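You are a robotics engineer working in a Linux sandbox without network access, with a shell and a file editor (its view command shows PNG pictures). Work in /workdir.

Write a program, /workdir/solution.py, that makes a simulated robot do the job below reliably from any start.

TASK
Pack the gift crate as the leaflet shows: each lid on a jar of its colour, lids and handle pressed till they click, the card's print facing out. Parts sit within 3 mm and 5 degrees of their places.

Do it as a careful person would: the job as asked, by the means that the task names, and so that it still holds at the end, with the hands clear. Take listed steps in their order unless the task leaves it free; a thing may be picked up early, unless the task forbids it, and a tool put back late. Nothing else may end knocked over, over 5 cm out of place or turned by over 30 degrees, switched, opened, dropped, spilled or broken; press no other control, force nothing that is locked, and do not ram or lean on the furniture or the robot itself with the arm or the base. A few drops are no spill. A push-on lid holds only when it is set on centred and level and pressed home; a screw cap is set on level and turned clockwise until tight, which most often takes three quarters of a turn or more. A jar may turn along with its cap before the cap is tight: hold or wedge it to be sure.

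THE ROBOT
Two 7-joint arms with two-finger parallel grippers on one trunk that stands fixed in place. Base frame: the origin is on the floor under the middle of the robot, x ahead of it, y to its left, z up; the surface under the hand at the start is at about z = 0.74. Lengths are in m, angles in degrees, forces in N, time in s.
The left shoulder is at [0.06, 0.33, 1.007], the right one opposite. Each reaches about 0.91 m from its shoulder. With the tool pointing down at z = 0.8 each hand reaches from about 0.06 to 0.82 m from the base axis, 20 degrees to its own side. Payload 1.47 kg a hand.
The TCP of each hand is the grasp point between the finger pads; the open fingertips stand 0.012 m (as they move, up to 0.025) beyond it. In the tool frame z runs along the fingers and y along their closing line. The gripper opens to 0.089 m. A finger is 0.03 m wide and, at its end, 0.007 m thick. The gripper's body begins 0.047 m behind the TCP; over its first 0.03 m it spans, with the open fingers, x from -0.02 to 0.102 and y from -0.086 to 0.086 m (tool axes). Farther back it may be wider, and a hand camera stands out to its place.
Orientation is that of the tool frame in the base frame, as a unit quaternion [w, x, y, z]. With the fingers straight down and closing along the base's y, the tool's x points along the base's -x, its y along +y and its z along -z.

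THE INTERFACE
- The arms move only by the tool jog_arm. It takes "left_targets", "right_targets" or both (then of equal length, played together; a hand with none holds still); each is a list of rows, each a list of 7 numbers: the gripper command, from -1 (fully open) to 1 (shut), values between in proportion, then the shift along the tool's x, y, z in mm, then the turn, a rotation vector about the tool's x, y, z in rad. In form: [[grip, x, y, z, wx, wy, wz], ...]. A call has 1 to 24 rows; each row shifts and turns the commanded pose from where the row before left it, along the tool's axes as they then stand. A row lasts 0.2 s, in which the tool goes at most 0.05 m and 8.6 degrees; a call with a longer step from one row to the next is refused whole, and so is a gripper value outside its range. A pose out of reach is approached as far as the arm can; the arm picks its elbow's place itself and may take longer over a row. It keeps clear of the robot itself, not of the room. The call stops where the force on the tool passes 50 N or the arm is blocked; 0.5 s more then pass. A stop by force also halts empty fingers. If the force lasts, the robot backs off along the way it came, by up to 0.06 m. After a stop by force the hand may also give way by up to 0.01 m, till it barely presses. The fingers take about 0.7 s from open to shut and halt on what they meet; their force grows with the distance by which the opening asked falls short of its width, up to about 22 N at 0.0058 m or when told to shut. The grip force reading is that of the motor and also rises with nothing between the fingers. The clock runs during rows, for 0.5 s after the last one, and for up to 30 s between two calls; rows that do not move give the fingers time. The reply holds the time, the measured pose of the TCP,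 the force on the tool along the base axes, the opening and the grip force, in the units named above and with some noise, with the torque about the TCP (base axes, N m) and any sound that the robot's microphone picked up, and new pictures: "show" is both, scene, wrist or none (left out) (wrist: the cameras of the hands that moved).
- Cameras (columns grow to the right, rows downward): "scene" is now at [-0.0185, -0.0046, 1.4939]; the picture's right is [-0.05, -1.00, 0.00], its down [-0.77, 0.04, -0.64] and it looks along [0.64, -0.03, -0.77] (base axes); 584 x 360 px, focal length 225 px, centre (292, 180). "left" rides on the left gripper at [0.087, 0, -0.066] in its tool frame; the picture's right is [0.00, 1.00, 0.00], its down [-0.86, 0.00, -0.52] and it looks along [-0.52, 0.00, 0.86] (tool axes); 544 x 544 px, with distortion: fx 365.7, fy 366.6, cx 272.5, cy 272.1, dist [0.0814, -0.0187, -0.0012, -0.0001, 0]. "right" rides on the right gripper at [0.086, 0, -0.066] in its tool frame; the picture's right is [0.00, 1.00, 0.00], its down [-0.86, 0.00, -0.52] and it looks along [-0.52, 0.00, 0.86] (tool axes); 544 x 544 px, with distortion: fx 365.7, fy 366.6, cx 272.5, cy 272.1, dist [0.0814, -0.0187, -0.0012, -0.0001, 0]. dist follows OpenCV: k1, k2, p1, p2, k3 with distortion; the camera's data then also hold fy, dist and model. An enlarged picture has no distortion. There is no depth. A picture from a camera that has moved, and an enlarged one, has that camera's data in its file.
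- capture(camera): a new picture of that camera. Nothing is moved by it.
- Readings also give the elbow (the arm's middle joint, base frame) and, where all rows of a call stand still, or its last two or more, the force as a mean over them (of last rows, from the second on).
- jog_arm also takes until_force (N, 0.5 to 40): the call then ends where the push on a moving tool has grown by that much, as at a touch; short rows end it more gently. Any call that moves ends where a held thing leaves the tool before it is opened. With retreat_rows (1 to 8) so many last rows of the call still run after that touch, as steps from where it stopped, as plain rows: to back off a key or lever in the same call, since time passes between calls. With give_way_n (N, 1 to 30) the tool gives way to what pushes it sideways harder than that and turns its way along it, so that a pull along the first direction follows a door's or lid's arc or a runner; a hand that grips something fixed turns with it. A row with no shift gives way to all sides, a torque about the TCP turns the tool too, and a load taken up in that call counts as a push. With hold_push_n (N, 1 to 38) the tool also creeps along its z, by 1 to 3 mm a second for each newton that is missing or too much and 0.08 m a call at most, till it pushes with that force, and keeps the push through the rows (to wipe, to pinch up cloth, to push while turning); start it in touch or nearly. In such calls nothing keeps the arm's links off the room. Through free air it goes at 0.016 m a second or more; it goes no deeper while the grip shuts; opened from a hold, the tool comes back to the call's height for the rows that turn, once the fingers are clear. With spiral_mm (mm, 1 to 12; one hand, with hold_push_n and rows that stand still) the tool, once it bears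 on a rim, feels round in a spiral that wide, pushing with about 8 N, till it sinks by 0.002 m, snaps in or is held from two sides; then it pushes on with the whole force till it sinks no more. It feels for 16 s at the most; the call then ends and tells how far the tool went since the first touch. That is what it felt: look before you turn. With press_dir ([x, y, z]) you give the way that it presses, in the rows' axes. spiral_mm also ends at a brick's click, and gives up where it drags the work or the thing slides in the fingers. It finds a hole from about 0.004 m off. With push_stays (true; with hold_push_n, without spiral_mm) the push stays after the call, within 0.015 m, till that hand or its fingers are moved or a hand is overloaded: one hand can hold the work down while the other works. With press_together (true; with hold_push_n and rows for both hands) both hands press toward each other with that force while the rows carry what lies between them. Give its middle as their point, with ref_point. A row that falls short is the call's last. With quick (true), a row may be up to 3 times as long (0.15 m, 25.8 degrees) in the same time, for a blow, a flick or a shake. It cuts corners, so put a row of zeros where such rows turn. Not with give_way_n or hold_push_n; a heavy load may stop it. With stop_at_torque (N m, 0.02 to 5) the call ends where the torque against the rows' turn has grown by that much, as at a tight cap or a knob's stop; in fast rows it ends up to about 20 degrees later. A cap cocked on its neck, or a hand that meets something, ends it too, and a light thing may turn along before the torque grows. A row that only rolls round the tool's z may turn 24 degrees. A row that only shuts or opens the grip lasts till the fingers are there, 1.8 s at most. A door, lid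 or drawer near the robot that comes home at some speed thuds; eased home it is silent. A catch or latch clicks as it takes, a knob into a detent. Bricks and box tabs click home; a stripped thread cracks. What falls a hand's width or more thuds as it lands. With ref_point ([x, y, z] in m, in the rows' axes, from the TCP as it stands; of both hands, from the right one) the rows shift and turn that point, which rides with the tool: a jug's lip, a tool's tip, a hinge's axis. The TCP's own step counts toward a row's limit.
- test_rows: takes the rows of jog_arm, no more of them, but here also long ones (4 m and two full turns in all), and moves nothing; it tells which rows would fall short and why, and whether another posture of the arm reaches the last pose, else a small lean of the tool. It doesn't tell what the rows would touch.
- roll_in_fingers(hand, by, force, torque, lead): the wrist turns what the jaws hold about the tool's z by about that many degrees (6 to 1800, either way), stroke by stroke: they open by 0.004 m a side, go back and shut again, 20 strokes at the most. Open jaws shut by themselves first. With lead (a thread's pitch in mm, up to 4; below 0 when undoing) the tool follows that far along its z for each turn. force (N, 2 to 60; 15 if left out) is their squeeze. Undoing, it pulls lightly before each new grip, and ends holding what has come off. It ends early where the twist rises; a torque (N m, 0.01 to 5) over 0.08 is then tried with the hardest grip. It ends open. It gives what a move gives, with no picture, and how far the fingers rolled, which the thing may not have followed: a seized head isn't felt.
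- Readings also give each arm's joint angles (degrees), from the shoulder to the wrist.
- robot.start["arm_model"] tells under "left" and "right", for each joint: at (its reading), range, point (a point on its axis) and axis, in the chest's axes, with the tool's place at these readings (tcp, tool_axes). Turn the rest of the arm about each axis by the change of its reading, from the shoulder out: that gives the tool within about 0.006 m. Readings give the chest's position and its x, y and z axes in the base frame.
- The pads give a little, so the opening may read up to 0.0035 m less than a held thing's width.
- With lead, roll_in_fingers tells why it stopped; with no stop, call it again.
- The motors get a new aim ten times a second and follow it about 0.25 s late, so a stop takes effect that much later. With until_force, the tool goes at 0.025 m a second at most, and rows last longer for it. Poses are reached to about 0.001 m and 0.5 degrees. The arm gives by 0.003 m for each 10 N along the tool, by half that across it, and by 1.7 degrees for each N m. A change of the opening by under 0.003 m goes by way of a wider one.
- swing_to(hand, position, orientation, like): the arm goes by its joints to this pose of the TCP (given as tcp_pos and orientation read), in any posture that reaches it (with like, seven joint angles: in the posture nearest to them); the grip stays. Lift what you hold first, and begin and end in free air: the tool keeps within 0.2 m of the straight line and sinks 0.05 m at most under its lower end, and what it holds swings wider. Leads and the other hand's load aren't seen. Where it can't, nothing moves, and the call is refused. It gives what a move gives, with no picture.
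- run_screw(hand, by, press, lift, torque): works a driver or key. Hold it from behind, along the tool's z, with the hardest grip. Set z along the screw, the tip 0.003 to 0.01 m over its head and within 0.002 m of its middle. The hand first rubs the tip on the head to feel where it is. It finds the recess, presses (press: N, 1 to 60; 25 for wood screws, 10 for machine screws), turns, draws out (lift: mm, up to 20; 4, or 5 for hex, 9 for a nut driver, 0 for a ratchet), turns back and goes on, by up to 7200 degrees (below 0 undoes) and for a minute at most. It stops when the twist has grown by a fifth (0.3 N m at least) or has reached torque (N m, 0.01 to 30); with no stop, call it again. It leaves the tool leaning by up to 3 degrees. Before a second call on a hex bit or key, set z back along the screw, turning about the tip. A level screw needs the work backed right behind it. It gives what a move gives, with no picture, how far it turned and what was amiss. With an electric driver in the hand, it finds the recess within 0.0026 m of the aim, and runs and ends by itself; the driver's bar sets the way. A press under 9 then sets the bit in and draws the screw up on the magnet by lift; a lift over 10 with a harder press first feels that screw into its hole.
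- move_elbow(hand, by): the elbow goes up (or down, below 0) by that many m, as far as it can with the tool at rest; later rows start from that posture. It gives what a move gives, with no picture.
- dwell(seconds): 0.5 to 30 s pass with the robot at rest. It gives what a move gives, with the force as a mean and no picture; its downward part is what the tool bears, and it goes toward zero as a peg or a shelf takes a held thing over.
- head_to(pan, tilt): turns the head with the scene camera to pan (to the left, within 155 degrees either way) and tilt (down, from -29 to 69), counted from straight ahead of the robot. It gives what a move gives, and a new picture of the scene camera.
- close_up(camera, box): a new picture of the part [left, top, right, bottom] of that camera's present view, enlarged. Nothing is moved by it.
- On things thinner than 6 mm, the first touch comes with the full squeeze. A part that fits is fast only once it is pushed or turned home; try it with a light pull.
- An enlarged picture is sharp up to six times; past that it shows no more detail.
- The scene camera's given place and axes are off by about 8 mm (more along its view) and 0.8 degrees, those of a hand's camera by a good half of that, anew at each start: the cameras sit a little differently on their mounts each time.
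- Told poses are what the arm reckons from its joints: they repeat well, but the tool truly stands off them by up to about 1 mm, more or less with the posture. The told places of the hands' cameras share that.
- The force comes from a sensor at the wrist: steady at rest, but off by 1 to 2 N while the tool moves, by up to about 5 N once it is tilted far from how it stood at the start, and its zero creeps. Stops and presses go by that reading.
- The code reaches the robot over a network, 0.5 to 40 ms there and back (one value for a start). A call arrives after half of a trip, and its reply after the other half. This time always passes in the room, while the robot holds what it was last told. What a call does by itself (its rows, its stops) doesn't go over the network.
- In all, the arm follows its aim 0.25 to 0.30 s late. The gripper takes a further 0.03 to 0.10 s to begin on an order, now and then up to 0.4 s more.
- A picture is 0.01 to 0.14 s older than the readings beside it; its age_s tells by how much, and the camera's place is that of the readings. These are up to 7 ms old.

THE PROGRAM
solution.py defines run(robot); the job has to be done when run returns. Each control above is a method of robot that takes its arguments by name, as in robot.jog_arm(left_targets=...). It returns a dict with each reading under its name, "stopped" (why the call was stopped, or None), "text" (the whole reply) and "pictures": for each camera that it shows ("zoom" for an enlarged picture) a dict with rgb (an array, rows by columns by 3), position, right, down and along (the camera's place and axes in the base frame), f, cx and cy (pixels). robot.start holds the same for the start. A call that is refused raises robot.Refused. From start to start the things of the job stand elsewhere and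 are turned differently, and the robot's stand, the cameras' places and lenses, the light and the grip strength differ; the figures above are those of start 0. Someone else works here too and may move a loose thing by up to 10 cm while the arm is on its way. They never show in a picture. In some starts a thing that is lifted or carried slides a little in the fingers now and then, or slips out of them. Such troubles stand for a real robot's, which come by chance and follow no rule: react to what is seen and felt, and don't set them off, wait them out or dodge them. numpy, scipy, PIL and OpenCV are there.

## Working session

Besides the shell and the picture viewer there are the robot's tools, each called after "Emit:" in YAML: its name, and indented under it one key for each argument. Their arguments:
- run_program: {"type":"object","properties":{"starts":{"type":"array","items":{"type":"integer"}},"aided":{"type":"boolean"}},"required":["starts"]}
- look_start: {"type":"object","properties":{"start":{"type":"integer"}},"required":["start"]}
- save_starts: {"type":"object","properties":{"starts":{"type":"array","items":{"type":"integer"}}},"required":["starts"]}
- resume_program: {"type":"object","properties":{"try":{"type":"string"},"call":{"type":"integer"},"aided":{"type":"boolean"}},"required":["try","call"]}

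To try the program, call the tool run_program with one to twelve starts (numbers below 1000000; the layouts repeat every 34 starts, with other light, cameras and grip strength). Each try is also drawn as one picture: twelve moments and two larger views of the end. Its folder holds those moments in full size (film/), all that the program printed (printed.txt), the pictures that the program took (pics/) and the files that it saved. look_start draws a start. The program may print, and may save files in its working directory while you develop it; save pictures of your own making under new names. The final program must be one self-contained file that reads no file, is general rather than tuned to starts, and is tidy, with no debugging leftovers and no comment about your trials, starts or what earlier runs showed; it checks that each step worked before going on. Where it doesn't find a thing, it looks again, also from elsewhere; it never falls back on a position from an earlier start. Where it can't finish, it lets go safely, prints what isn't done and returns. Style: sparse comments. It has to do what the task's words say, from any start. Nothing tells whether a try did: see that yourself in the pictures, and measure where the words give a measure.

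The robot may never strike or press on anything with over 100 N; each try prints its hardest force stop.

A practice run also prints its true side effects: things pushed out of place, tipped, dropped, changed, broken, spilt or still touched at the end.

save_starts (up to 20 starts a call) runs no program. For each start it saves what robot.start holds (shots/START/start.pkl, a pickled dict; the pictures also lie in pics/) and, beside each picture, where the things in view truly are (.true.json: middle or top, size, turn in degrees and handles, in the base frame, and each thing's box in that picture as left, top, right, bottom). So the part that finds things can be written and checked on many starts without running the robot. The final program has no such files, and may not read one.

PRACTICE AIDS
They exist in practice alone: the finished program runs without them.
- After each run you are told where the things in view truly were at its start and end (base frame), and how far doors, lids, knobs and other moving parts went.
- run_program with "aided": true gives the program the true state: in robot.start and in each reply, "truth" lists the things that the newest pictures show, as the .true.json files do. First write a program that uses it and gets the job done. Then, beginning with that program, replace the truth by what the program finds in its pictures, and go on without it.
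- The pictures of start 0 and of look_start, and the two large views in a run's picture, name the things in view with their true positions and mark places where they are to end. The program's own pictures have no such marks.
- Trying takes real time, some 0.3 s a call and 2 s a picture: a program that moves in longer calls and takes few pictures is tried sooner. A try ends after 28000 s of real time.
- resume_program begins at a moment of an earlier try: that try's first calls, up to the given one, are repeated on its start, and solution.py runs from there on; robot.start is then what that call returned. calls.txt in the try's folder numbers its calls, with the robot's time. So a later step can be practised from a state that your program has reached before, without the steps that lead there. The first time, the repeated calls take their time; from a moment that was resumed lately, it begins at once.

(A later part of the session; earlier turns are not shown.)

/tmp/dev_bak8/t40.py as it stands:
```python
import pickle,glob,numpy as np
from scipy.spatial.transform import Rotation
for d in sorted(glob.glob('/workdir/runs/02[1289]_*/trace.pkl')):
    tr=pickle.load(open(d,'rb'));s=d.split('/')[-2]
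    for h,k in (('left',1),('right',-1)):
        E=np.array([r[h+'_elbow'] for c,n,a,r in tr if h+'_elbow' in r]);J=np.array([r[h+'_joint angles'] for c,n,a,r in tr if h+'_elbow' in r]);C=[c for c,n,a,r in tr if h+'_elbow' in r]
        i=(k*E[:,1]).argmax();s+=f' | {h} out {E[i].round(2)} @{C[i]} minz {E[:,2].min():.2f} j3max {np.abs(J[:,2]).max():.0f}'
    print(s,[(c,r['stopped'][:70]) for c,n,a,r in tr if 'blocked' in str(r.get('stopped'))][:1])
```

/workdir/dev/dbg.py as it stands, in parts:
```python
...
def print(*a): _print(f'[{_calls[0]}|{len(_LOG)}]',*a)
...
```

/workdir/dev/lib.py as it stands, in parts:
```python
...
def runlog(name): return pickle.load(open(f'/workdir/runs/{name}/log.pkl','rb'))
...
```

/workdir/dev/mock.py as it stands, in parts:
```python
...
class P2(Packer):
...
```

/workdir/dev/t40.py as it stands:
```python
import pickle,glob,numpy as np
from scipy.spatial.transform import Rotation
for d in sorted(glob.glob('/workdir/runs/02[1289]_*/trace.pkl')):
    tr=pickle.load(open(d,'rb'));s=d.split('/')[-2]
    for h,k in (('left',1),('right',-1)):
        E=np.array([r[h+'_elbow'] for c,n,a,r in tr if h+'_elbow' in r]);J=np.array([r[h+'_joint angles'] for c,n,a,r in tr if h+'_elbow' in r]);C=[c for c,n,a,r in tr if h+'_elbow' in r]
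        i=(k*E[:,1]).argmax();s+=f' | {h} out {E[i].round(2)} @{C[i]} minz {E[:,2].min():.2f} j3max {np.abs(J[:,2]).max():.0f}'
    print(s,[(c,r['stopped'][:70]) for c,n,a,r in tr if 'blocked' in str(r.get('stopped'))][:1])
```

Emit:
run_program:
  starts: [112,84,113,116,105,107,109,111,117,119]
  aided: true

```text
start 112: the program ran to its end; ended at 1386 s after 906 calls; force stops 0; side effects: none; picture: runs/032_start112/film.png
truly, at the start (base frame, m): gift crate middle [0.614, 0.067, 0.764], turned -1.0 degrees; long divider middle [0.724, 0.319, 0.766], turned -92.0 degrees; short divider middle [0.65, 0.321, 0.766], turned -2.0 degrees; short divider middle [0.687, 0.32, 0.766], turned -2.0 degrees; chilli jar middle [0.59, 0.368, 0.786], turned 91.0 degrees; chilli jar middle [0.395, 0.25, 0.782], turned 96.0 degrees; celery jar middle [0.51, 0.405, 0.786], turned -92.0 degrees; celery jar middle [0.571, 0.284, 0.786], turned 153.0 degrees; cheese jar middle [0.9, 0.301, 0.782], turned 72.0 degrees; cheese jar middle [0.446, 0.085, 0.782], turned -118.0 degrees; gift card middle [0.732, -0.204, 0.774], turned -90.0 degrees; red lid middle [0.409, -0.186, 0.746], turned -104.0 degrees; red lid middle [0.674, -0.162, 0.75], turned -90.0 degrees; green lid middle [0.554, -0.169, 0.75], turned -15.0 degrees; green lid middle [0.674, -0.246, 0.75], turned -90.0 degrees; yellow lid middle [0.399, -0.085, 0.746], turned 2.0 degrees
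truly, at the end (base frame, m): gift crate middle [0.615, 0.067, 0.764], turned -1.0 degrees; long divider middle [0.615, 0.071, 0.767], turned -2.0 degrees; short divider middle [0.583, 0.071, 0.767], turned -2.0 degrees; short divider middle [0.647, 0.07, 0.767], turned 179.0 degrees; chilli jar middle [0.552, 0.104, 0.789], turned 53.0 degrees; chilli jar middle [0.551, 0.04, 0.789], turned 95.0 degrees; celery jar middle [0.616, 0.103, 0.789], turned -93.0 degrees; celery jar middle [0.615, 0.039, 0.789], turned 159.0 degrees; cheese jar middle [0.681, 0.101, 0.789], turned 40.0 degrees; cheese jar middle [0.679, 0.036, 0.789], turned -105.0 degrees; gift card middle [0.614, -0.001, 0.78], turned -1.0 degrees; red lid middle [0.551, 0.04, 0.829], turned -83.0 degrees; red lid middle [0.552, 0.104, 0.829], turned -77.0 degrees; green lid middle [0.615, 0.039, 0.829], turned -9.0 degrees; green lid middle [0.616, 0.103, 0.829], turned -10.0 degrees; yellow lid middle [0.679, 0.036, 0.829], turned 60.0 degrees
[322|30] confirm green jar 0.27 [ 16.1 -24.3]
[322|30] Trying again: the green jar is not where it was.
[344|34] hunt green jar 0.78 [523.5 379.3 786.5] 0.11
[500|48] load lid 0.85 [-0.3  0.1  0.6] 3.3
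[544|51] load lid 0.92 [ 0.  -0.1  1.4] 2.3
[713|67] inspect [ 0.7 -0.2] [-0.1 -0.3] [0.4 0.3] [ 0.2 -2.1] [ 1.  -1.4] [-1.2  1.5]
[713|67] straighten green lid
[734|68] straighten yellow lid
[753|69] straighten yellow lid
[905|82] The crate is packed.
[906|82] FINAL 16 worst 1.6 []
[906|82] calls 906 cpu 121

start 84: the program ran to its end; ended at 1910 s after 1173 calls; force stops 0; side effects: none; picture: runs/032_start84/film.png
truly, at the start (base frame, m): gift crate middle [0.636, 0.002, 0.764], turned -91.0 degrees; long divider middle [0.767, 0.304, 0.766], turned -91.0 degrees; short divider middle [0.693, 0.305, 0.766], turned -1.0 degrees; short divider middle [0.73, 0.305, 0.766], turned -1.0 degrees; chilli jar middle [0.454, 0.04, 0.782], turned 92.0 degrees; chilli jar middle [0.908, 0.265, 0.782], turned -132.0 degrees; celery jar middle [0.552, 0.387, 0.786], turned -91.0 degrees; celery jar middle [0.771, 0.0, 0.782], turned 49.0 degrees; cheese jar middle [0.571, 0.305, 0.786], turned -53.0 degrees; cheese jar middle [0.611, 0.221, 0.786], turned 69.0 degrees; gift card middle [0.782, -0.254, 0.774], turned -90.0 degrees; red lid middle [0.639, -0.471, 0.746], turned 96.0 degrees; red lid middle [0.584, -0.22, 0.75], turned -13.0 degrees; green lid middle [0.463, -0.161, 0.746], turned -82.0 degrees; green lid middle [0.899, -0.29, 0.746], turned -28.0 degrees; yellow lid middle [0.409, -0.304, 0.746], turned -164.0 degrees
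truly, at the end (base frame, m): gift crate middle [0.637, 0.005, 0.764], turned -92.0 degrees; long divider middle [0.642, 0.005, 0.767], turned -92.0 degrees; short divider middle [0.643, 0.037, 0.767], turned -92.0 degrees; short divider middle [0.64, -0.027, 0.767], turned 88.0 degrees; chilli jar middle [0.676, 0.067, 0.789], turned 68.0 degrees; chilli jar middle [0.612, 0.069, 0.789], turned -170.0 degrees; celery jar middle [0.674, 0.004, 0.789], turned -138.0 degrees; celery jar middle [0.61, 0.005, 0.789], turned 33.0 degrees; cheese jar middle [0.608, -0.058, 0.789], turned -48.0 degrees; cheese jar middle [0.671, -0.061, 0.789], turned 29.0 degrees; gift card middle [0.571, 0.007, 0.78], turned -92.0 degrees; red lid middle [0.612, 0.069, 0.829], turned -175.0 degrees; red lid middle [0.676, 0.067, 0.829], turned 89.0 degrees; green lid middle [0.674, 0.004, 0.829], turned -73.0 degrees; green lid middle [0.61, 0.005, 0.829], turned 0.0 degrees; yellow lid middle [0.671, -0.061, 0.829], turned -174.0 degrees
[78|11]   SLIP 120.9 taken at (118.9, [0.7666, 0.316, 0.7947]) now [0.7656, 0.3167, 0.82] in ['<lambda>', 'advance', 'fetch', 'rise']
[78|11] Trying again: the long divider slipped out of the fingers.
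[101|15] hunt long divider 0.96 [766.7 304.3 767.2] 0.2
[180|21] load short divider 0.88 [ 1.9 -0.   1.3] 3.5
[649|61] packed green jar 0.0
[774|71]   SLIP 1184.8 taken at (1181.8, [0.7807, -0.2854, 0.8178]) now [0.7716, -0.2856, 0.9335] in ['<lambda>', 'advance', 'fetch', 'rise']
[774|71] Trying again: the card slipped out of the fingers.
[797|75] hunt card 0.95 [ 753.7 -260.1  754.6] 107.3
[805|75]   missing [] [('gift card', [0.754, -0.26, 0.754], 108)]
[823|77] shallow 0.11
[826|77]   SLIP 1277.7 taken at (1274.6, [0.7506, -0.2448, 0.7753]) now [0.7506, -0.244, 0.8915] in ['<lambda>', 'advance', 'fetch', 'rise']
[826|77] Trying again: the card slipped out of the fingers.
[848|81] hunt card 0.91 [ 758.1 -257.5  755.2] 107.4
[856|81]   missing [] [('gift card', [0.758, -0.257, 0.755], 110)]
[856|81] slide [ 522.  -289.9  770.3] [-80.   -0.1] 0.01
[872|82] Trying again: the card had to be drawn nearer with the tray.
[893|86] hunt card 0.8 [ 675.5 -257.4  754.3] 108.7
[901|86]   missing [] [('gift card', [0.675, -0.257, 0.755], 109)]
[901|86] shove card [ 714.5 -256.3  790.2] [-65.    0.1   0. ] 15.0 False
[910|86] Trying again: the card had to be pushed free.
[933|90] hunt card 0.91 [ 669.8 -257.7  754.1] 107.5
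[941|90]   missing [] [('gift card', [0.67, -0.257, 0.754], 107)]
[962|92] shallow -0.98
[974|92] Trying again: the card had to be laid down.
[992|95] hunt card 0.89 [ 331.1 -141.2  740.4] 87.6
[1000|95]   missing [] [('gift card', [0.331, -0.14, 0.741], 90)]
[1022|97] shallow -1.1
[1025|97] hand_over card
[1027|97]   SLIP 1666.7 taken at (1660.0, [0.3029, -0.1388, 0.7622]) now [0.3693, -0.1853, 0.9777] in ['_w', 'hand_over', 'travel', 'go']
[1027|97] Trying again: the card slipped out of the fingers.
[1045|100] hunt card 0.88 [ 354.9 -147.   741.1] 90.5
[1053|100]   missing [] [('gift card', [0.355, -0.147, 0.741], 90)]
[1075|102] shallow -1.1
[1078|102] hand_over card
[1148|108] slide [ 440.4 -290.7  770.3] [81.   0.6] 0.02
[1172|109] The crate is packed.
[1173|109] FINAL 16 worst 1.8 []
[1173|109] calls 1173 cpu 288

start 113: the program ran to its end; ended at 1198 s after 776 calls; force stops 0; side effects: none; picture: runs/032_start113/film.png
truly, at the start (base frame, m): gift crate middle [0.59, -0.06, 0.764], turned -90.0 degrees; long divider middle [0.728, 0.22, 0.766], turned -90.0 degrees; short divider middle [0.654, 0.22, 0.766], turned 0.0 degrees; short divider middle [0.691, 0.22, 0.766], turned 0.0 degrees; chilli jar middle [0.605, 0.136, 0.786], turned 26.0 degrees; chilli jar middle [0.793, 0.286, 0.782], turned 39.0 degrees; celery jar middle [0.355, 0.198, 0.782], turned -130.0 degrees; celery jar middle [0.367, 0.082, 0.782], turned -160.0 degrees; cheese jar middle [0.589, 0.314, 0.786], turned 157.0 degrees; cheese jar middle [0.543, 0.225, 0.786], turned 22.0 degrees; gift card middle [0.732, -0.304, 0.774], turned -90.0 degrees; red lid middle [0.514, -0.346, 0.75], turned -90.0 degrees; red lid middle [0.456, 0.001, 0.746],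 turned 114.0 degrees; green lid middle [0.396, -0.428, 0.746], turned -83.0 degrees; green lid middle [0.664, -0.315, 0.75], turned 6.0 degrees; yellow lid middle [0.714, -0.102, 0.746], turned -172.0 degrees
truly, at the end (base frame, m): gift crate middle [0.593, -0.061, 0.764], turned -90.0 degrees; long divider middle [0.596, -0.061, 0.767], turned -90.0 degrees; short divider middle [0.597, -0.093, 0.767], turned 91.0 degrees; short divider middle [0.596, -0.029, 0.767], turned -89.0 degrees; chilli jar middle [0.628, 0.002, 0.789], turned -10.0 degrees; chilli jar middle [0.566, 0.003, 0.789], turned 2.0 degrees; celery jar middle [0.565, -0.062, 0.789], turned -130.0 degrees; celery jar middle [0.629, -0.062, 0.789], turned 170.0 degrees; cheese jar middle [0.63, -0.126, 0.789], turned 97.0 degrees; cheese jar middle [0.565, -0.126, 0.789], turned 59.0 degrees; gift card middle [0.525, -0.061, 0.78], turned -90.0 degrees; red lid middle [0.566, 0.003, 0.829], turned -22.0 degrees; red lid middle [0.628, 0.002, 0.829], turned 107.0 degrees; green lid middle [0.565, -0.062, 0.829], turned -15.0 degrees; green lid middle [0.629, -0.062, 0.829], turned 29.0 degrees; yellow lid middle [0.63, -0.126, 0.829], turned -156.0 degrees
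[324|29] moved red jar [511.2 144.8]
[585|53] moved green lid [ 396.2 -428.6]
[771|70] inspect [-0.2  1.6] [0.7 0.1] [0.7 0.8] [0.6 0.7] [1.  0.4] [0.4 1.2] [0.1 0.1] [-1.   0.1]
[775|70] The crate is packed.
[776|70] FINAL 16 worst 1.8 []
[776|70] calls 776 cpu 79

start 116: the program ran to its end; ended at 1998 s after 960 calls; force stops 0; side effects: none; picture: runs/032_start116/film.png
truly, at the start (base frame, m): gift crate middle [0.7, -0.155, 0.764], turned -1.0 degrees; long divider middle [0.778, 0.17, 0.766], turned -90.0 degrees; short divider middle [0.704, 0.17, 0.766], turned 0.0 degrees; short divider middle [0.741, 0.17, 0.766], turned 0.0 degrees; chilli jar middle [0.645, 0.077, 0.786], turned 16.0 degrees; chilli jar middle [0.659, -0.022, 0.782], turned 41.0 degrees; celery jar middle [0.895, 0.197, 0.782], turned 0.0 degrees; celery jar middle [0.455, 0.005, 0.782], turned -164.0 degrees; cheese jar middle [0.468, 0.18, 0.782], turned -171.0 degrees; cheese jar middle [0.585, 0.211, 0.786], turned 115.0 degrees; gift card middle [0.787, -0.354, 0.774], turned -91.0 degrees; red lid middle [0.401, -0.357, 0.746], turned 110.0 degrees; red lid middle [0.673, -0.303, 0.75], turned -46.0 degrees; green lid middle [0.515, -0.194, 0.746], turned 116.0 degrees; green lid middle [0.565, -0.307, 0.75], turned 32.0 degrees; yellow lid middle [0.831, -0.435, 0.746], turned -94.0 degrees
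truly, at the end (base frame, m): gift crate middle [0.701, -0.158, 0.764], turned -1.0 degrees; long divider middle [0.701, -0.153, 0.767], turned -1.0 degrees; short divider middle [0.669, -0.153, 0.767], turned -1.0 degrees; short divider middle [0.733, -0.154, 0.767], turned -1.0 degrees; chilli jar middle [0.637, -0.121, 0.789], turned 111.0 degrees; chilli jar middle [0.637, -0.184, 0.789], turned -22.0 degrees; celery jar middle [0.701, -0.122, 0.789], turned -45.0 degrees; celery jar middle [0.701, -0.186, 0.789], turned 118.0 degrees; cheese jar middle [0.765, -0.187, 0.789], turned 96.0 degrees; cheese jar middle [0.541, -0.064, 0.765], turned 119.0 degrees; gift card middle [0.787, -0.354, 0.774], turned -91.0 degrees; red lid middle [0.401, -0.357, 0.746], turned 110.0 degrees; red lid middle [0.673, -0.303, 0.75], turned -46.0 degrees; green lid middle [0.515, -0.194, 0.746], turned 116.0 degrees; green lid middle [0.565, -0.307, 0.75], turned 32.0 degrees; yellow lid middle [0.831, -0.435, 0.746], turned -94.0 degrees
', [0.787, -0.035, 0.766], 90)]
[599|56] shove yellow jar [781.1 -42.8 820.6] [-41.6  43.3   0. ] 30.0 True
[608|56] Trying again: the yellow jar had to be pushed free.
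[626|59] hunt yellow jar 0.87 [773.7 -20.9 765.7] 91.1
[634|59]   missing [] [('cheese jar', [0.773, -0.021, 0.765], 91)]
[634|59] shove yellow jar [799.8 -58.4 782.4] [-43.9  47.9   0. ] 45.0 False
[644|59] Trying again: the yellow jar had to be pushed free.
[667|63] hunt yellow jar 0.83 [735.9  25.2 765.9] 90.8
[675|63]   missing [] [('cheese jar', [0.735, 0.024, 0.765], 91)]
[675|63] shove yellow jar [787.7  75.  772.1] [-49.3 -42.4   0. ] 30.0 False
[685|63] Trying again: the yellow jar had to be pushed free.
[713|67] hunt yellow jar 0.97 [700.7 -11.3 765.8] 90.7
[721|67]   missing [] [('cheese jar', [0.7, -0.01, 0.765], 91)]
[721|67] shove yellow jar [749.1  40.7 771.9] [-25.1 -24.4   0. ] 30.0 False
[731|67] Trying again: the yellow jar had to be pushed free.
[749|70] hunt yellow jar 0.96 [686.2 -27.7 765.6] 90.9
[757|70]   missing [] [('cheese jar', [0.685, -0.026, 0.765], 91)]
[757|70] shove yellow jar [714.5 -64.4 777.4] [-46.   45.9   0. ] 0.0 False
[767|70] Trying again: the yellow jar had to be pushed free.
[790|74] hunt yellow jar 0.96 [645.4  10.9 765.3] 90.7
[798|74]   missing [] [('cheese jar', [0.645, 0.011, 0.765], 91)]
[798|74] shove yellow jar [708.6  43.1 771.7] [-59.3 -26.6   0. ] 30.0 False
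[808|74] Trying again: the yellow jar had to be pushed free.
[836|78] hunt yellow jar 0.96 [599.3 -12.5 765.1] 91.5
[844|78]   missing [] [('cheese jar', [0.599, -0.012, 0.765], 91)]
[844|78] shove yellow jar [663.6  18.  767.4] [-31.6 -15.    0. ] 0.0 False
[854|78] Trying again: the yellow jar had to be pushed free.
[881|82] hunt yellow jar 0.96 [578.  -22.6 765.6] 91.2
[889|82]   missing [] [('cheese jar', [0.577, -0.022, 0.765], 91)]
[889|82] shove yellow jar [550.1  23.9 776.4] [ 14.6 -31.8   0. ] 0.0 False
[899|82] Trying again: the yellow jar had to be pushed free.
[917|85] hunt yellow jar 0.96 [586.5 -38.7 765. ] 91.1
[925|85]   missing [] [('cheese jar', [0.585, -0.038, 0.765], 91)]
[925|85] shove yellow jar [648.6  -3.2 767.4] [-56.6 -31.9   0. ] 0.0 False
[935|85] Trying again: the yellow jar had to be pushed free.
[935|85] Stopped: too many tries.
[935|85] slide [442.3 176.5 770.6] [79.7 -6.3] 0.02
[959|86] Not packed: yellow jar, red lid, red lid, green lid, green lid, yellow lid, yellow lid, handle, card.
[960|86] FINAL 16 worst 303.1 7 out
[960|86] calls 960 cpu 576

start 105: the program ran to its end; ended at 1221 s after 828 calls; force stops 0; side effects: none; picture: runs/032_start105/film.png
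truly, at the start (base frame, m): gift crate middle [0.585, -0.047, 0.764], turned -85.0 degrees; long divider middle [0.731, 0.233, 0.766], turned -89.0 degrees; short divider middle [0.657, 0.232, 0.766], turned 1.0 degrees; short divider middle [0.694, 0.232, 0.766], turned 1.0 degrees; chilli jar middle [0.373, 0.11, 0.782], turned -18.0 degrees; chilli jar middle [0.516, 0.15, 0.786], turned -9.0 degrees; celery jar middle [0.514, 0.31, 0.786], turned -89.0 degrees; celery jar middle [0.598, 0.151, 0.786], turned 111.0 degrees; cheese jar middle [0.597, 0.27, 0.786], turned 88.0 degrees; cheese jar middle [0.515, 0.23, 0.786], turned -49.0 degrees; gift card middle [0.732, -0.304, 0.774], turned -90.0 degrees; red lid middle [0.42, -0.171, 0.746], turned 82.0 degrees; red lid middle [0.728, -0.123, 0.746], turned 75.0 degrees; green lid middle [0.425, 0.028, 0.746], turned -169.0 degrees; green lid middle [0.618, -0.245, 0.75], turned 2.0 degrees; yellow lid middle [0.382, -0.263, 0.746], turned -143.0 degrees
truly, at the end (base frame, m): gift crate middle [0.587, -0.047, 0.764], turned -85.0 degrees; long divider middle [0.591, -0.046, 0.767], turned -85.0 degrees; short divider middle [0.588, -0.015, 0.767], turned 95.0 degrees; short divider middle [0.594, -0.079, 0.767], turned 95.0 degrees; chilli jar middle [0.553, 0.015, 0.789], turned -20.0 degrees; chilli jar middle [0.617, 0.02, 0.789], turned -49.0 degrees; celery jar middle [0.56, -0.049, 0.789], turned -106.0 degrees; celery jar middle [0.623, -0.044, 0.789], turned 71.0 degrees; cheese jar middle [0.629, -0.107, 0.789], turned 26.0 degrees; cheese jar middle [0.565, -0.113, 0.789], turned -35.0 degrees; gift card middle [0.519, -0.052, 0.78], turned -85.0 degrees; red lid middle [0.617, 0.02,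 0.829], turned 88.0 degrees; red lid middle [0.553, 0.015, 0.829], turned 80.0 degrees; green lid middle [0.623, -0.044, 0.829], turned 167.0 degrees; green lid middle [0.56, -0.049, 0.829], turned -128.0 degrees; yellow lid middle [0.629, -0.107, 0.829], turned -160.0 degrees
[675|62] inspect [-0.  -0.2] [ 0.3 -0. ] [-0.3  1.2] [1.  0.4] [-1.7  1.6] [-0.2  0.3]
[675|62] straighten yellow lid
[827|75] The crate is packed.
[828|75] FINAL 16 worst 1.5 []
[828|75] calls 828 cpu 82

start 107: the program ran to its end; ended at 1172 s after 786 calls; force stops 0; side effects: none; picture: runs/032_start107/film.png
truly, at the start (base frame, m): gift crate middle [0.524, -0.045, 0.764], turned -176.0 degrees; long divider middle [0.778, 0.27, 0.766], turned -90.0 degrees; short divider middle [0.704, 0.27, 0.766], turned 0.0 degrees; short divider middle [0.741, 0.27, 0.766], turned 0.0 degrees; chilli jar middle [0.382, 0.23, 0.782], turned -126.0 degrees; chilli jar middle [0.735, -0.013, 0.782], turned -87.0 degrees; celery jar middle [0.468, 0.239, 0.782], turned 81.0 degrees; celery jar middle [0.867, 0.302, 0.782], turned 27.0 degrees; cheese jar middle [0.576, 0.357, 0.786], turned 146.0 degrees; cheese jar middle [0.646, 0.216, 0.786], turned 153.0 degrees; gift card middle [0.782, -0.254, 0.774], turned -90.0 degrees; red lid middle [0.718, -0.447, 0.746], turned -65.0 degrees; red lid middle [0.732, -0.094, 0.746], turned 70.0 degrees; green lid middle [0.644, -0.212, 0.75], turned -90.0 degrees; green lid middle [0.437, -0.222, 0.746], turned -79.0 degrees; yellow lid middle [0.604, -0.477, 0.746], turned -104.0 degrees
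truly, at the end (base frame, m): gift crate middle [0.524, -0.047, 0.764], turned -176.0 degrees; long divider middle [0.524, -0.051, 0.767], turned 4.0 degrees; short divider middle [0.492, -0.053, 0.767], turned 4.0 degrees; short divider middle [0.556, -0.048, 0.767], turned -176.0 degrees; chilli jar middle [0.59, -0.078, 0.789], turned -144.0 degrees; chilli jar middle [0.585, -0.014, 0.789], turned -60.0 degrees; celery jar middle [0.527, -0.083, 0.789], turned 115.0 degrees; celery jar middle [0.522, -0.018, 0.789], turned -14.0 degrees; cheese jar middle [0.463, -0.088, 0.789], turned 103.0 degrees; cheese jar middle [0.458, -0.023, 0.789], turned 127.0 degrees; gift card middle [0.519, 0.02, 0.78], turned -176.0 degrees; red lid middle [0.585, -0.014, 0.829], turned -28.0 degrees; red lid middle [0.59, -0.078, 0.829], turned 60.0 degrees; green lid middle [0.522, -0.018, 0.829], turned -64.0 degrees; green lid middle [0.527, -0.083, 0.829], turned -67.0 degrees; yellow lid middle [0.463, -0.088, 0.829], turned -62.0 degrees
[292|26] moved green jar [452.6 290.4]
[785|70] The crate is packed.
[786|70] FINAL 16 worst 1.2 []
[786|70] calls 786 cpu 82

start 109: the program ran to its end; ended at 1426 s after 925 calls; force stops 0; side effects: none; picture: runs/032_start109/film.png
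truly, at the start (base frame, m): gift crate middle [0.624, -0.057, 0.764], turned -142.0 degrees; long divider middle [0.728, 0.22, 0.766], turned -90.0 degrees; short divider middle [0.654, 0.22, 0.766], turned 0.0 degrees; short divider middle [0.691, 0.22, 0.766], turned 0.0 degrees; chilli jar middle [0.606, 0.13, 0.786], turned -69.0 degrees; chilli jar middle [0.4, 0.163, 0.782], turned 115.0 degrees; celery jar middle [0.512, 0.3, 0.786], turned -90.0 degrees; celery jar middle [0.393, 0.063, 0.782], turned 41.0 degrees; cheese jar middle [0.297, 0.23, 0.782], turned -141.0 degrees; cheese jar middle [0.405, -0.076, 0.782], turned 131.0 degrees; gift card middle [0.732, -0.304, 0.774], turned -90.0 degrees; red lid middle [0.335, -0.337, 0.746], turned -97.0 degrees; red lid middle [0.857, -0.335, 0.746], turned 45.0 degrees; green lid middle [0.524, -0.26, 0.75], turned -165.0 degrees; green lid middle [0.627, -0.526, 0.746], turned -32.0 degrees; yellow lid middle [0.378, -0.23, 0.746], turned 167.0 degrees
truly, at the end (base frame, m): gift crate middle [0.623, -0.057, 0.764], turned -141.0 degrees; long divider middle [0.625, -0.061, 0.767], turned 39.0 degrees; short divider middle [0.601, -0.08, 0.767], turned 39.0 degrees; short divider middle [0.65, -0.041, 0.767], turned -141.0 degrees; chilli jar middle [0.655, 0.004, 0.789], turned -75.0 degrees; chilli jar middle [0.695, -0.045, 0.789], turned 23.0 degrees; celery jar middle [0.606, -0.037, 0.789], turned -126.0 degrees; celery jar middle [0.645, -0.086, 0.789], turned 13.0 degrees; cheese jar middle [0.596, -0.126, 0.789], turned 175.0 degrees; cheese jar middle [0.556, -0.075, 0.789], turned 148.0 degrees; gift card middle [0.582, -0.004, 0.78], turned -142.0 degrees; red lid middle [0.695,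 -0.045, 0.829], turned -88.0 degrees; red lid middle [0.655, 0.004, 0.829], turned 107.0 degrees; green lid middle [0.606, -0.037, 0.829], turned -141.0 degrees; green lid middle [0.645, -0.086, 0.829], turned 15.0 degrees; yellow lid middle [0.596, -0.126, 0.829], turned 177.0 degrees
[184|18]   SLIP 289.1 taken at (286.1, [0.6529, 0.2479, 0.7945]) now [0.6528, 0.2485, 0.9057] in ['<lambda>', 'advance', 'fetch', 'rise']
[184|18] Trying again: the short divider slipped out of the fingers.
[207|22] hunt short divider 0.89 [653.1 223.6 766.3] 0.11
[604|56] load lid 0.89 [ 0.4 -0.1 -5.3] 0.21
[604|57] packed yellow jar 0.54
[750|70] Trying again: the handle slipped out of the fingers.
[773|74] hunt handle 0.93 [ 608.6 -427.6  805. ] 0.06
[873|81] miss card 5.8 True
[924|86] The crate is packed.
[925|86] FINAL 16 worst 2.3 []
[925|86] calls 925 cpu 147

start 111: the program ran to its end; ended at 1358 s after 870 calls; force stops 0; side effects: none; picture: runs/032_start111/film.png
truly, at the start (base frame, m): gift crate middle [0.462, -0.053, 0.764], turned 1.0 degrees; long divider middle [0.728, 0.23, 0.766], turned -90.0 degrees; short divider middle [0.654, 0.23, 0.766], turned 0.0 degrees; short divider middle [0.691, 0.23, 0.766], turned 0.0 degrees; chilli jar middle [0.506, 0.171, 0.786], turned 180.0 degrees; chilli jar middle [0.686, -0.075, 0.782], turned 107.0 degrees; celery jar middle [0.511, 0.309, 0.786], turned -90.0 degrees; celery jar middle [0.601, 0.208, 0.786], turned -21.0 degrees; cheese jar middle [0.593, 0.31, 0.786], turned 30.0 degrees; cheese jar middle [0.325, 0.201, 0.782], turned -128.0 degrees; gift card middle [0.732, -0.304, 0.774], turned -90.0 degrees; red lid middle [0.683, -0.161, 0.746], turned 66.0 degrees; red lid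 middle [0.649, -0.273, 0.75], turned 17.0 degrees; green lid middle [0.559, -0.176, 0.746], turned -10.0 degrees; green lid middle [0.55, -0.257, 0.75], turned -7.0 degrees; yellow lid middle [0.384, -0.222, 0.746], turned -74.0 degrees
truly, at the end (base frame, m): gift crate middle [0.462, -0.054, 0.764], turned 0.0 degrees; long divider middle [0.462, -0.05, 0.767], turned 0.0 degrees; short divider middle [0.43, -0.05, 0.767], turned 0.0 degrees; short divider middle [0.494, -0.049, 0.767], turned -180.0 degrees; chilli jar middle [0.4, -0.082, 0.789], turned 143.0 degrees; chilli jar middle [0.398, -0.018, 0.789], turned -20.0 degrees; celery jar middle [0.463, -0.019, 0.789], turned -177.0 degrees; celery jar middle [0.463, -0.083, 0.789], turned 18.0 degrees; cheese jar middle [0.527, -0.082, 0.789], turned -7.0 degrees; cheese jar middle [0.526, -0.017, 0.789], turned -136.0 degrees; gift card middle [0.463, -0.121, 0.78], turned 1.0 degrees; red lid middle [0.4, -0.082, 0.829], turned 66.0 degrees; red lid middle [0.398, -0.018, 0.829], turned 32.0 degrees; green lid middle [0.463, -0.083, 0.829], turned -38.0 degrees; green lid middle [0.463, -0.019, 0.829], turned -33.0 degrees; yellow lid middle [0.527, -0.082, 0.829], turned -6.0 degrees
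[290|27] confirm green jar 0.26 [ 13.2 -20.1]
[290|27] Trying again: the green jar is not where it was.
[312|31] hunt green jar 0.86 [525.  236.6 786.7] 0.61
[652|61] load lid 0.93 [ 0.6 -0.  -4.1] 0.21
[715|68] inspect [1.4 0.5] [ 0.1 -0.2] [ 1.  -0.6] [ 1.1 -0.9] [0.6 0.2] [ 1.7 -0.7]
[715|68] straighten yellow lid
[865|81] inspect [1.6 0.4] [ 0.3 -0.4] [ 0.8 -0.4] [ 1.3 -0.9] [0.5 0.4] [0.3 0.4] [-0.2  0.3] [0.4 0.8]
[869|81] The crate is packed.
[870|81] FINAL 16 worst 2.1 []
[870|81] calls 870 cpu 125

start 117: the program ran to its end; ended at 1214 s after 811 calls; force stops 0; side effects: none; picture: runs/032_start117/film.png
truly, at the start (base frame, m): gift crate middle [0.579, 0.058, 0.764], turned -90.0 degrees; long divider middle [0.728, 0.32, 0.766], turned -90.0 degrees; short divider middle [0.654, 0.32, 0.766], turned 0.0 degrees; short divider middle [0.691, 0.32, 0.766], turned 0.0 degrees; chilli jar middle [0.453, 0.067, 0.782], turned 26.0 degrees; chilli jar middle [0.325, 0.229, 0.782], turned -138.0 degrees; celery jar middle [0.512, 0.4, 0.786], turned -90.0 degrees; celery jar middle [0.534, 0.24, 0.786], turned -103.0 degrees; cheese jar middle [0.84, 0.33, 0.782], turned -114.0 degrees; cheese jar middle [0.605, 0.328, 0.786], turned 179.0 degrees; gift card middle [0.732, -0.204, 0.774], turned -90.0 degrees; red lid middle [0.831, -0.22, 0.746], turned -5.0 degrees; red lid middle [0.325, -0.203, 0.746], turned -111.0 degrees; green lid middle [0.72, 0.0, 0.746], turned 54.0 degrees; green lid middle [0.414, -0.054, 0.746], turned 75.0 degrees; yellow lid middle [0.549, -0.169, 0.75], turned -111.0 degrees
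truly, at the end (base frame, m): gift crate middle [0.581, 0.055, 0.764], turned -89.0 degrees; long divider middle [0.585, 0.055, 0.767], turned -90.0 degrees; short divider middle [0.585, 0.087, 0.767], turned -89.0 degrees; short divider middle [0.585, 0.023, 0.767], turned 91.0 degrees; chilli jar middle [0.552, 0.12, 0.789], turned 33.0 degrees; chilli jar middle [0.617, 0.12, 0.789], turned -176.0 degrees; celery jar middle [0.553, 0.054, 0.789], turned -113.0 degrees; celery jar middle [0.616, 0.056, 0.789], turned -170.0 degrees; cheese jar middle [0.554, -0.009, 0.789], turned -144.0 degrees; cheese jar middle [0.618, -0.008, 0.789], turned 150.0 degrees; gift card middle [0.514, 0.056, 0.78], turned -90.0 degrees; red lid middle [0.552, 0.12, 0.829], turned 84.0 degrees; red lid middle [0.617, 0.12, 0.829], turned -37.0 degrees; green lid middle [0.553, 0.054, 0.829], turned 39.0 degrees; green lid middle [0.616, 0.056, 0.829], turned 68.0 degrees; yellow lid middle [0.618, -0.008, 0.829], turned -140.0 degrees
[662|58] crate 0.59 [0.6 0.2]
[810|70] The crate is packed.
[811|70] FINAL 16 worst 2.2 []
[811|70] calls 811 cpu 81

start 119: the program ran to its end; ended at 1236 s after 818 calls; force stops 0; side effects: none; picture: runs/032_start119/film.png
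truly, at the start (base frame, m): gift crate middle [0.485, -0.109, 0.764], turned 169.0 degrees; long divider middle [0.789, 0.179, 0.766], turned -90.0 degrees; short divider middle [0.715, 0.179, 0.766], turned 0.0 degrees; short divider middle [0.752, 0.179, 0.766], turned 0.0 degrees; chilli jar middle [0.443, 0.273, 0.782], turned 123.0 degrees; chilli jar middle [0.373, 0.135, 0.782], turned -105.0 degrees; celery jar middle [0.573, 0.259, 0.786], turned -90.0 degrees; celery jar middle [0.726, -0.178, 0.782], turned 17.0 degrees; cheese jar middle [0.723, 0.004, 0.782], turned 106.0 degrees; cheese jar middle [0.645, 0.126, 0.786], turned -17.0 degrees; gift card middle [0.782, -0.354, 0.774], turned -90.0 degrees; red lid middle [0.696, -0.388, 0.75], turned 124.0 degrees; red lid middle [0.726, -0.079, 0.746], turned 97.0 degrees; green lid middle [0.706, -0.577, 0.746], turned 65.0 degrees; green lid middle [0.914, -0.411, 0.746], turned -66.0 degrees; yellow lid middle [0.409, -0.311, 0.746], turned 88.0 degrees
truly, at the end (base frame, m): gift crate middle [0.485, -0.11, 0.764], turned 169.0 degrees; long divider middle [0.484, -0.113, 0.767], turned -11.0 degrees; short divider middle [0.515, -0.12, 0.767], turned -11.0 degrees; short divider middle [0.453, -0.107, 0.767], turned -11.0 degrees; chilli jar middle [0.554, -0.095, 0.789], turned 96.0 degrees; chilli jar middle [0.541, -0.157, 0.789], turned -146.0 degrees; celery jar middle [0.478, -0.145, 0.789], turned -72.0 degrees; celery jar middle [0.491, -0.081, 0.789], turned 66.0 degrees; cheese jar middle [0.428, -0.07, 0.789], turned 72.0 degrees; cheese jar middle [0.415, -0.133, 0.789], turned 25.0 degrees; gift card middle [0.499, -0.044, 0.78], turned 168.0 degrees; red lid middle [0.541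, -0.157, 0.829], turned 105.0 degrees; red lid middle [0.554, -0.095, 0.829], turned 100.0 degrees; green lid middle [0.478, -0.145, 0.829], turned 113.0 degrees; green lid middle [0.491, -0.081, 0.829], turned -32.0 degrees; yellow lid middle [0.415, -0.133, 0.829], turned 114.0 degrees
[194|19] press short divider 5.6 1.7 7 
[575|52] packed green jar 0.0
[670|61] inspect [-0.1  2.2] [-0.7 -0.2] [-0.4 -0.8] [-0.2 -0.1] [-1.1  0.5] [-0.6  0.3]
[670|61] straighten red lid
[773|70] load card 0.85 [0.1 0.1 0.8] 4.2
[817|74] The crate is packed.
[818|74] FINAL 16 worst 1.4 []
[818|74] calls 818 cpu 82
```

```bash
cd /workdir; cut -c1-220 runs/032_start116/printed.txt | head -40; cd dev; sed -i 's/02\[1289\]_/032_/' t40.py; python t40.py
```

```text
[124|14] hand_over short divider
[153|16] load short divider 0.81 [0.  0.1 0.1] 3.9
[257|22] load jar 0.93 [-0.2  0.   5.4] 0.22
[293|25]   SLIP 534.5 taken at (527.9, [0.5851, 0.2086, 0.8163]) now [0.7344, -0.0659, 0.9363] in ['seat', 'line_up', 'travel', 'go']
[293|25] Trying again: the yellow jar slipped out of the fingers.
[313|28] hunt yellow jar 0.91 [787.6 -36.4 766.1] 89.2
[321|28]   missing [] [('cheese jar', [0.787, -0.035, 0.766], 90)]
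[342|30]   SLIP 632.8 taken at (630.3, [0.4575, 0.0035, 0.8124]) now [0.4566, 0.0043, 0.8525] in ['<lambda>', 'advance', 'fetch', 'lift']
[342|30] Trying again: the green jar slipped out of the fingers.
[361|33] hunt green jar 0.69 [453.3  -5.3 782.4] 0.58
[378|36] hunt green jar 0.67 [453.7  -6.3 783.2] 0.04
[391|39] hunt green jar 0.76 [453.6  -6.4 783.1] 0.66
[399|39]   missing [] [('cheese jar', [0.787, -0.035, 0.766], 90)]
[553|52] slide [522.  172.1 770.5] [-80.    0.1] 0.0
[573|53] Trying again: the yellow jar had to be drawn nearer with the tray.
[591|56] hunt yellow jar 0.95 [787.9 -36.3 765.4] 89.7
[599|56]   missing [] [('cheese jar', [0.787, -0.035, 0.766], 90)]
[599|56] shove yellow jar [781.1 -42.8 820.6] [-41.6  43.3   0. ] 30.0 True
[608|56] Trying again: the yellow jar had to be pushed free.
[626|59] hunt yellow jar 0.87 [773.7 -20.9 765.7] 91.1
[634|59]   missing [] [('cheese jar', [0.773, -0.021, 0.765], 91)]
[634|59] shove yellow jar [799.8 -58.4 782.4] [-43.9  47.9   0. ] 45.0 False
[644|59] Trying again: the yellow jar had to be pushed free.
[667|63] hunt yellow jar 0.83 [735.9  25.2 765.9] 90.8
[675|63]   missing [] [('cheese jar', [0.735, 0.024, 0.765], 91)]
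[675|63] shove yellow jar [787.7  75.  772.1] [-49.3 -42.4   0. ] 30.0 False
[685|63] Trying again: the yellow jar had to be pushed free.
[713|67] hunt yellow jar 0.97 [700.7 -11.3 765.8] 90.7
[721|67]   missing [] [('cheese jar', [0.7, -0.01, 0.765], 91)]
[721|67] shove yellow jar [749.1  40.7 771.9] [-25.1 -24.4   0. ] 30.0 False
[731|67] Trying again: the yellow jar had to be pushed free.
[749|70] hunt yellow jar 0.96 [686.2 -27.7 765.6] 90.9
[757|70]   missing [] [('cheese jar', [0.685, -0.026, 0.765], 91)]
[757|70] shove yellow jar [714.5 -64.4 777.4] [-46.   45.9   0. ] 0.0 False
[767|70] Trying again: the yellow jar had to be pushed free.
[790|74] hunt yellow jar 0.96 [645.4  10.9 765.3] 90.7
[798|74]   missing [] [('cheese jar', [0.645, 0.011, 0.765], 91)]
[798|74] shove yellow jar [708.6  43.1 771.7] [-59.3 -26.6   0. ] 30.0 False
[808|74] Trying again: the yellow jar had to be pushed free.
[836|78] hunt yellow jar 0.96 [599.3 -12.5 765.1] 91.5
032_start105 | left out [-0.05  0.37  1.28] @741 minz 1.13 j3max 54 | right out [ 0.09 -0.52  1.23] @1 minz 1.10 j3max 56 []
032_start107 | left out [-0.05  0.36  1.28] @47 minz 1.10 j3max 54 | right out [ 0.15 -0.43  1.27] @1 minz 1.10 j3max 99 []
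032_start109 | left out [0.29 0.41 1.18] @237 minz 1.11 j3max 56 | right out [ 0.09 -0.49  1.25] @1 minz 1.04 j3max 60 []
032_start111 | left out [-0.04  0.39  1.28] @260 minz 1.14 j3max 54 | right out [ 0.06 -0.48  1.26] @1 minz 1.13 j3max 161 []
032_start112 | left out [-0.06  0.38  1.28] @860 minz 1.04 j3max 54 | right out [-0.04 -0.42  1.27] @699 minz 1.13 j3max 56 []
032_start113 | left out [-0.06  0.38  1.27] @691 minz 1.11 j3max 54 | right out [ 0.08 -0.46  1.27] @1 minz 1.06 j3max 58 []
032_start116 | left out [-0.08  0.45  1.24] @364 minz 1.05 j3max 151 | right out [ 0.06 -0.49  1.26] @1 minz 1.08 j3max 159 []
032_start117 | left out [-0.06  0.38  1.27] @725 minz 1.08 j3max 54 | right out [-0.04 -0.41  1.27] @23 minz 1.05 j3max 55 []
032_start119 | left out [-0.05  0.37  1.28] @429 minz 1.08 j3max 54 | right out [ 0.07 -0.47  1.27] @1 minz 1.01 j3max 78 []
032_start84 | left out [-0.04  0.39  1.28] @1087 minz 1.04 j3max 54 | right out [ 0.07 -0.46  1.27] @1 minz 1.02 j3max 93 []
```

View /workdir/runs/032_start116/film.png

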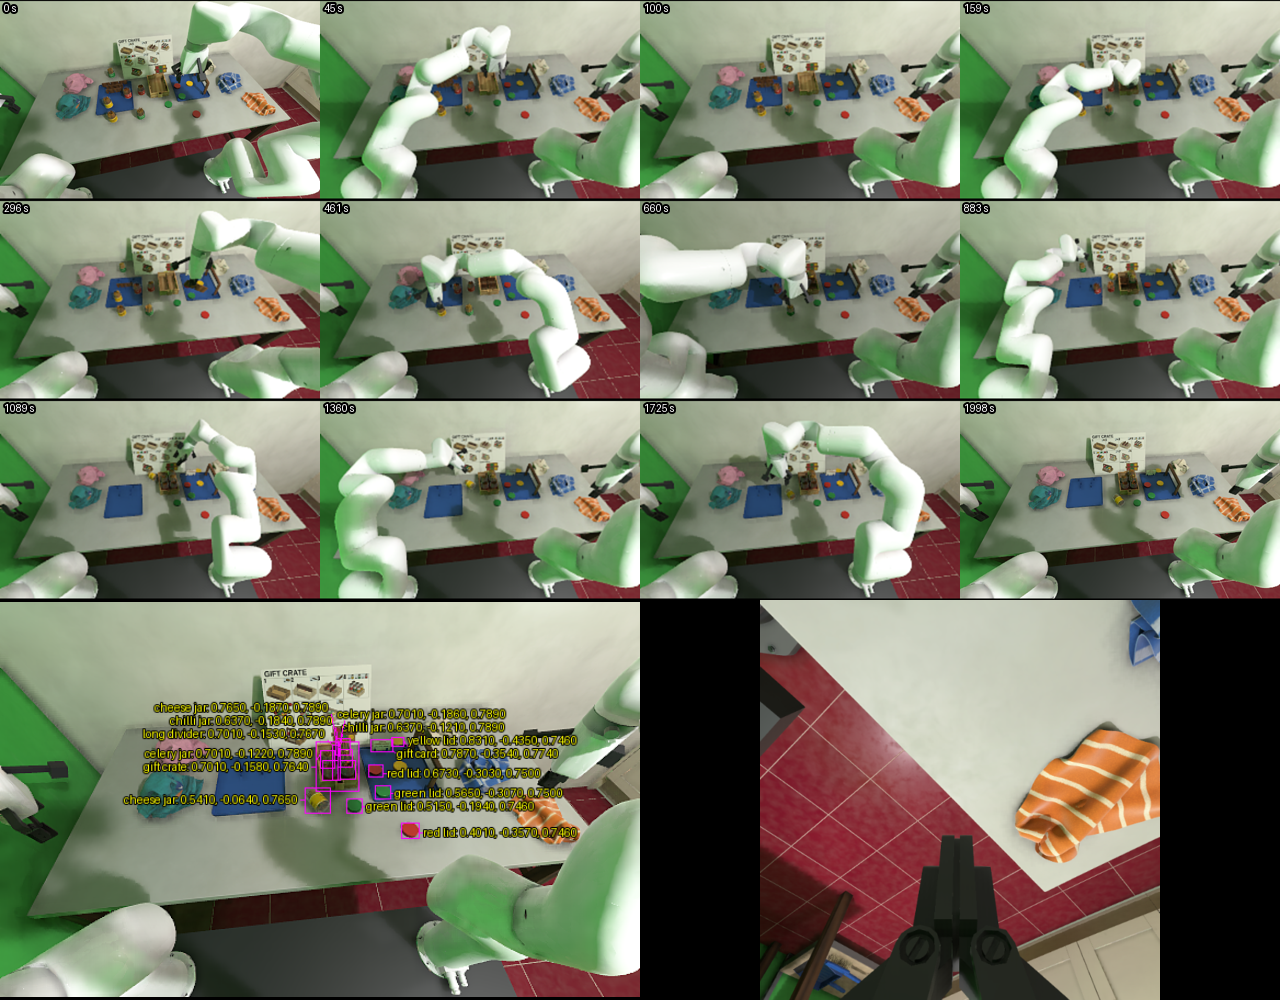

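```bash
cd /workdir/dev; cat > t44.py <<'E'
from lib import *
from mock import Mock,P2
L=runlog('032_start116')
for i,e in enumerate(L):
    if i>52: print(i,e['call'],e['tag'],e['side'],[(t['centre'],t['yaw'],t['tilt']) for t in e['truth'] or [] if t['tilt']>20])
E
python t44.py; grep -n "hunt\|shove" ../runs/032_start116/notes.txt | tail -22; sed -n 70,140p lib.py
```

```text
53 583 look_at right [([0.787, -0.035, 0.766], 134.0, 90)]
54 587 look_at right [([0.787, -0.035, 0.766], 134.0, 90)]
55 591 look_at right [([0.787, -0.035, 0.766], 134.0, 90)]
56 618 look_at left [([0.773, -0.021, 0.765], 134.0, 91)]
57 622 look_at left [([0.773, -0.021, 0.765], 134.0, 91)]
58 626 look_at left [([0.773, -0.021, 0.765], 134.0, 91)]
59 655 look_at left [([0.735, 0.024, 0.765], 126.0, 91)]
60 659 look_at left [([0.735, 0.024, 0.765], 126.0, 91)]
61 663 look_at left [([0.735, 0.024, 0.765], 126.0, 91)]
62 667 look_at left [([0.735, 0.024, 0.765], 126.0, 91)]
63 696 look_at left [([0.7, -0.01, 0.765], 133.0, 91)]
64 705 look_at right [([0.7, -0.01, 0.765], 133.0, 91)]
65 709 look_at right [([0.7, -0.01, 0.765], 133.0, 91)]
66 713 look_at right [([0.7, -0.01, 0.765], 133.0, 91)]
67 741 look_at right [([0.685, -0.026, 0.765], 135.0, 91)]
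68 745 look_at right [([0.685, -0.026, 0.765], 135.0, 91)]
69 749 look_at right [([0.685, -0.026, 0.765], 135.0, 91)]
70 778 look_at left [([0.645, 0.011, 0.765], 115.0, 91)]
71 782 look_at left [([0.645, 0.011, 0.765], 115.0, 91)]
72 786 look_at left [([0.645, 0.011, 0.765], 115.0, 91)]
73 790 look_at left [([0.645, 0.011, 0.765], 115.0, 91)]
74 819 look_at left [([0.599, -0.012, 0.765], 116.0, 91)]
75 828 look_at right [([0.599, -0.012, 0.765], 116.0, 91)]
76 832 look_at right [([0.599, -0.012, 0.765], 116.0, 91)]
77 836 look_at right [([0.599, -0.012, 0.765], 116.0, 91)]
78 865 look_at left [([0.577, -0.022, 0.765], 115.0, 91)]
79 873 look_at right [([0.577, -0.022, 0.765], 115.0, 91)]
80 877 look_at right [([0.577, -0.022, 0.765], 115.0, 91)]
81 881 look_at right [([0.577, -0.022, 0.765], 115.0, 91)]
82 909 look_at right [([0.585, -0.038, 0.765], 116.0, 91)]
83 913 look_at right [([0.585, -0.038, 0.765], 116.0, 91)]
84 917 look_at right [([0.585, -0.038, 0.765], 116.0, 91)]
85 955 look_at left [([0.541, -0.064, 0.765], 119.0, 91)]
29:[313|28] hunt yellow jar 0.91 [787.6 -36.4 766.1] 89.2
33:[361|33] hunt green jar 0.69 [453.3  -5.3 782.4] 0.58
34:[378|36] hunt green jar 0.67 [453.7  -6.3 783.2] 0.04
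35:[391|39] hunt green jar 0.76 [453.6  -6.4 783.1] 0.66
57:[591|56] hunt yellow jar 0.95 [787.9 -36.3 765.4] 89.7
58:[599|56] shove yellow jar [781.1 -42.8 820.6] [-41.6  43.3   0. ] 30.0 True
59:[626|59] hunt yellow jar 0.87 [773.7 -20.9 765.7] 91.1
60:[634|59] shove yellow jar [799.8 -58.4 782.4] [-43.9  47.9   0. ] 45.0 False
61:[667|63] hunt yellow jar 0.83 [735.9  25.2 765.9] 90.8
62:[675|63] shove yellow jar [787.7  75.  772.1] [-49.3 -42.4   0. ] 30.0 False
63:[713|67] hunt yellow jar 0.97 [700.7 -11.3 765.8] 90.7
64:[721|67] shove yellow jar [749.1  40.7 771.9] [-25.1 -24.4   0. ] 30.0 False
65:[749|70] hunt yellow jar 0.96 [686.2 -27.7 765.6] 90.9
66:[757|70] shove yellow jar [714.5 -64.4 777.4] [-46.   45.9   0. ] 0.0 False
67:[790|74] hunt yellow jar 0.96 [645.4  10.9 765.3] 90.7
68:[798|74] shove yellow jar [708.6  43.1 771.7] [-59.3 -26.6   0. ] 30.0 False
69:[836|78] hunt yellow jar 0.96 [599.3 -12.5 765.1] 91.5
70:[844|78] shove yellow jar [663.6  18.  767.4] [-31.6 -15.    0. ] 0.0 False
71:[881|82] hunt yellow jar 0.96 [578.  -22.6 765.6] 91.2
72:[889|82] shove yellow jar [550.1  23.9 776.4] [ 14.6 -31.8   0. ] 0.0 False
73:[917|85] hunt yellow jar 0.96 [586.5 -38.7 765. ] 91.1
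74:[925|85] shove yellow jar [648.6  -3.2 767.4] [-56.6 -31.9   0. ] 0.0 False
    return B
def overlay(e,k=1,load=True):
    v=view_of(e);B=bench_of(e);im=None;own=SH[e['load'][0]].at(e['tool']@e['grasp']) if e['load'] else []
    for p in [B.crate]+B.parts:
        im=draw(v,apply(p.pose,p.shape.outline(p.pose,v,B.screens(p)+own)[0]),(255,0,255),im,k)
    if e['load'] and load:
        T=e['tool']@e['grasp'];im=draw(v,apply(T,SH[e['load'][0]].outline(T,v)[0]),(0,255,255),im,k)
    return im
def show(items,cols=3,k=1):
    ims=[];lab=[];cache={}
    for n,i in items:
        L=cache.setdefault(n,None) or runlog(n);cache[n]=L;ims.append(overlay(L[i],k));lab.append(f"{n} {i} {L[i]['tag']}")
    mont(ims,cols,labels=lab)
def true_pose(e,p):
    t=min((t for t in e['truth'] if p.shape.name.split()[-1] in t['name'].split()),key=lambda t:np.linalg.norm(np.array(t['centre'][:2])-p.pose[:2,3]))
    return shift(*t['centre'][:2],p.pose[2,3])
def crop(v,T,half=90,k=3,lines=None,z=.045):
    c=v.project(apply(T,[[0,0,z]]))[0].round().astype(int).clip(0,v.size-1);im=draw(v,apply(T,lines) if lines is not None else [],k=k)
    im=np.pad(im,((half*k,)*2,(half*k,)*2,(0,0)));return im[c[1]*k:(c[1]+2*half)*k,c[0]*k:(c[0]+2*half)*k]
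class FR:
    start={'arm_model':{'left':{'point':[[.06,.33,0]]},'right':{'point':[[.06,-.33,0]]}}}
def fake_arms():
    rd={'chest position':[0,0,1.007],'left_orientation':[0,0,1,0],'right_orientation':[0,0,1,0],'left_tcp_pos':[.4,.2,1],'right_tcp_pos':[.4,-.2,1],'left_width':.088,'right_width':.088}
    return [Arm(FR,s,rd) for s in('left','right')]
```

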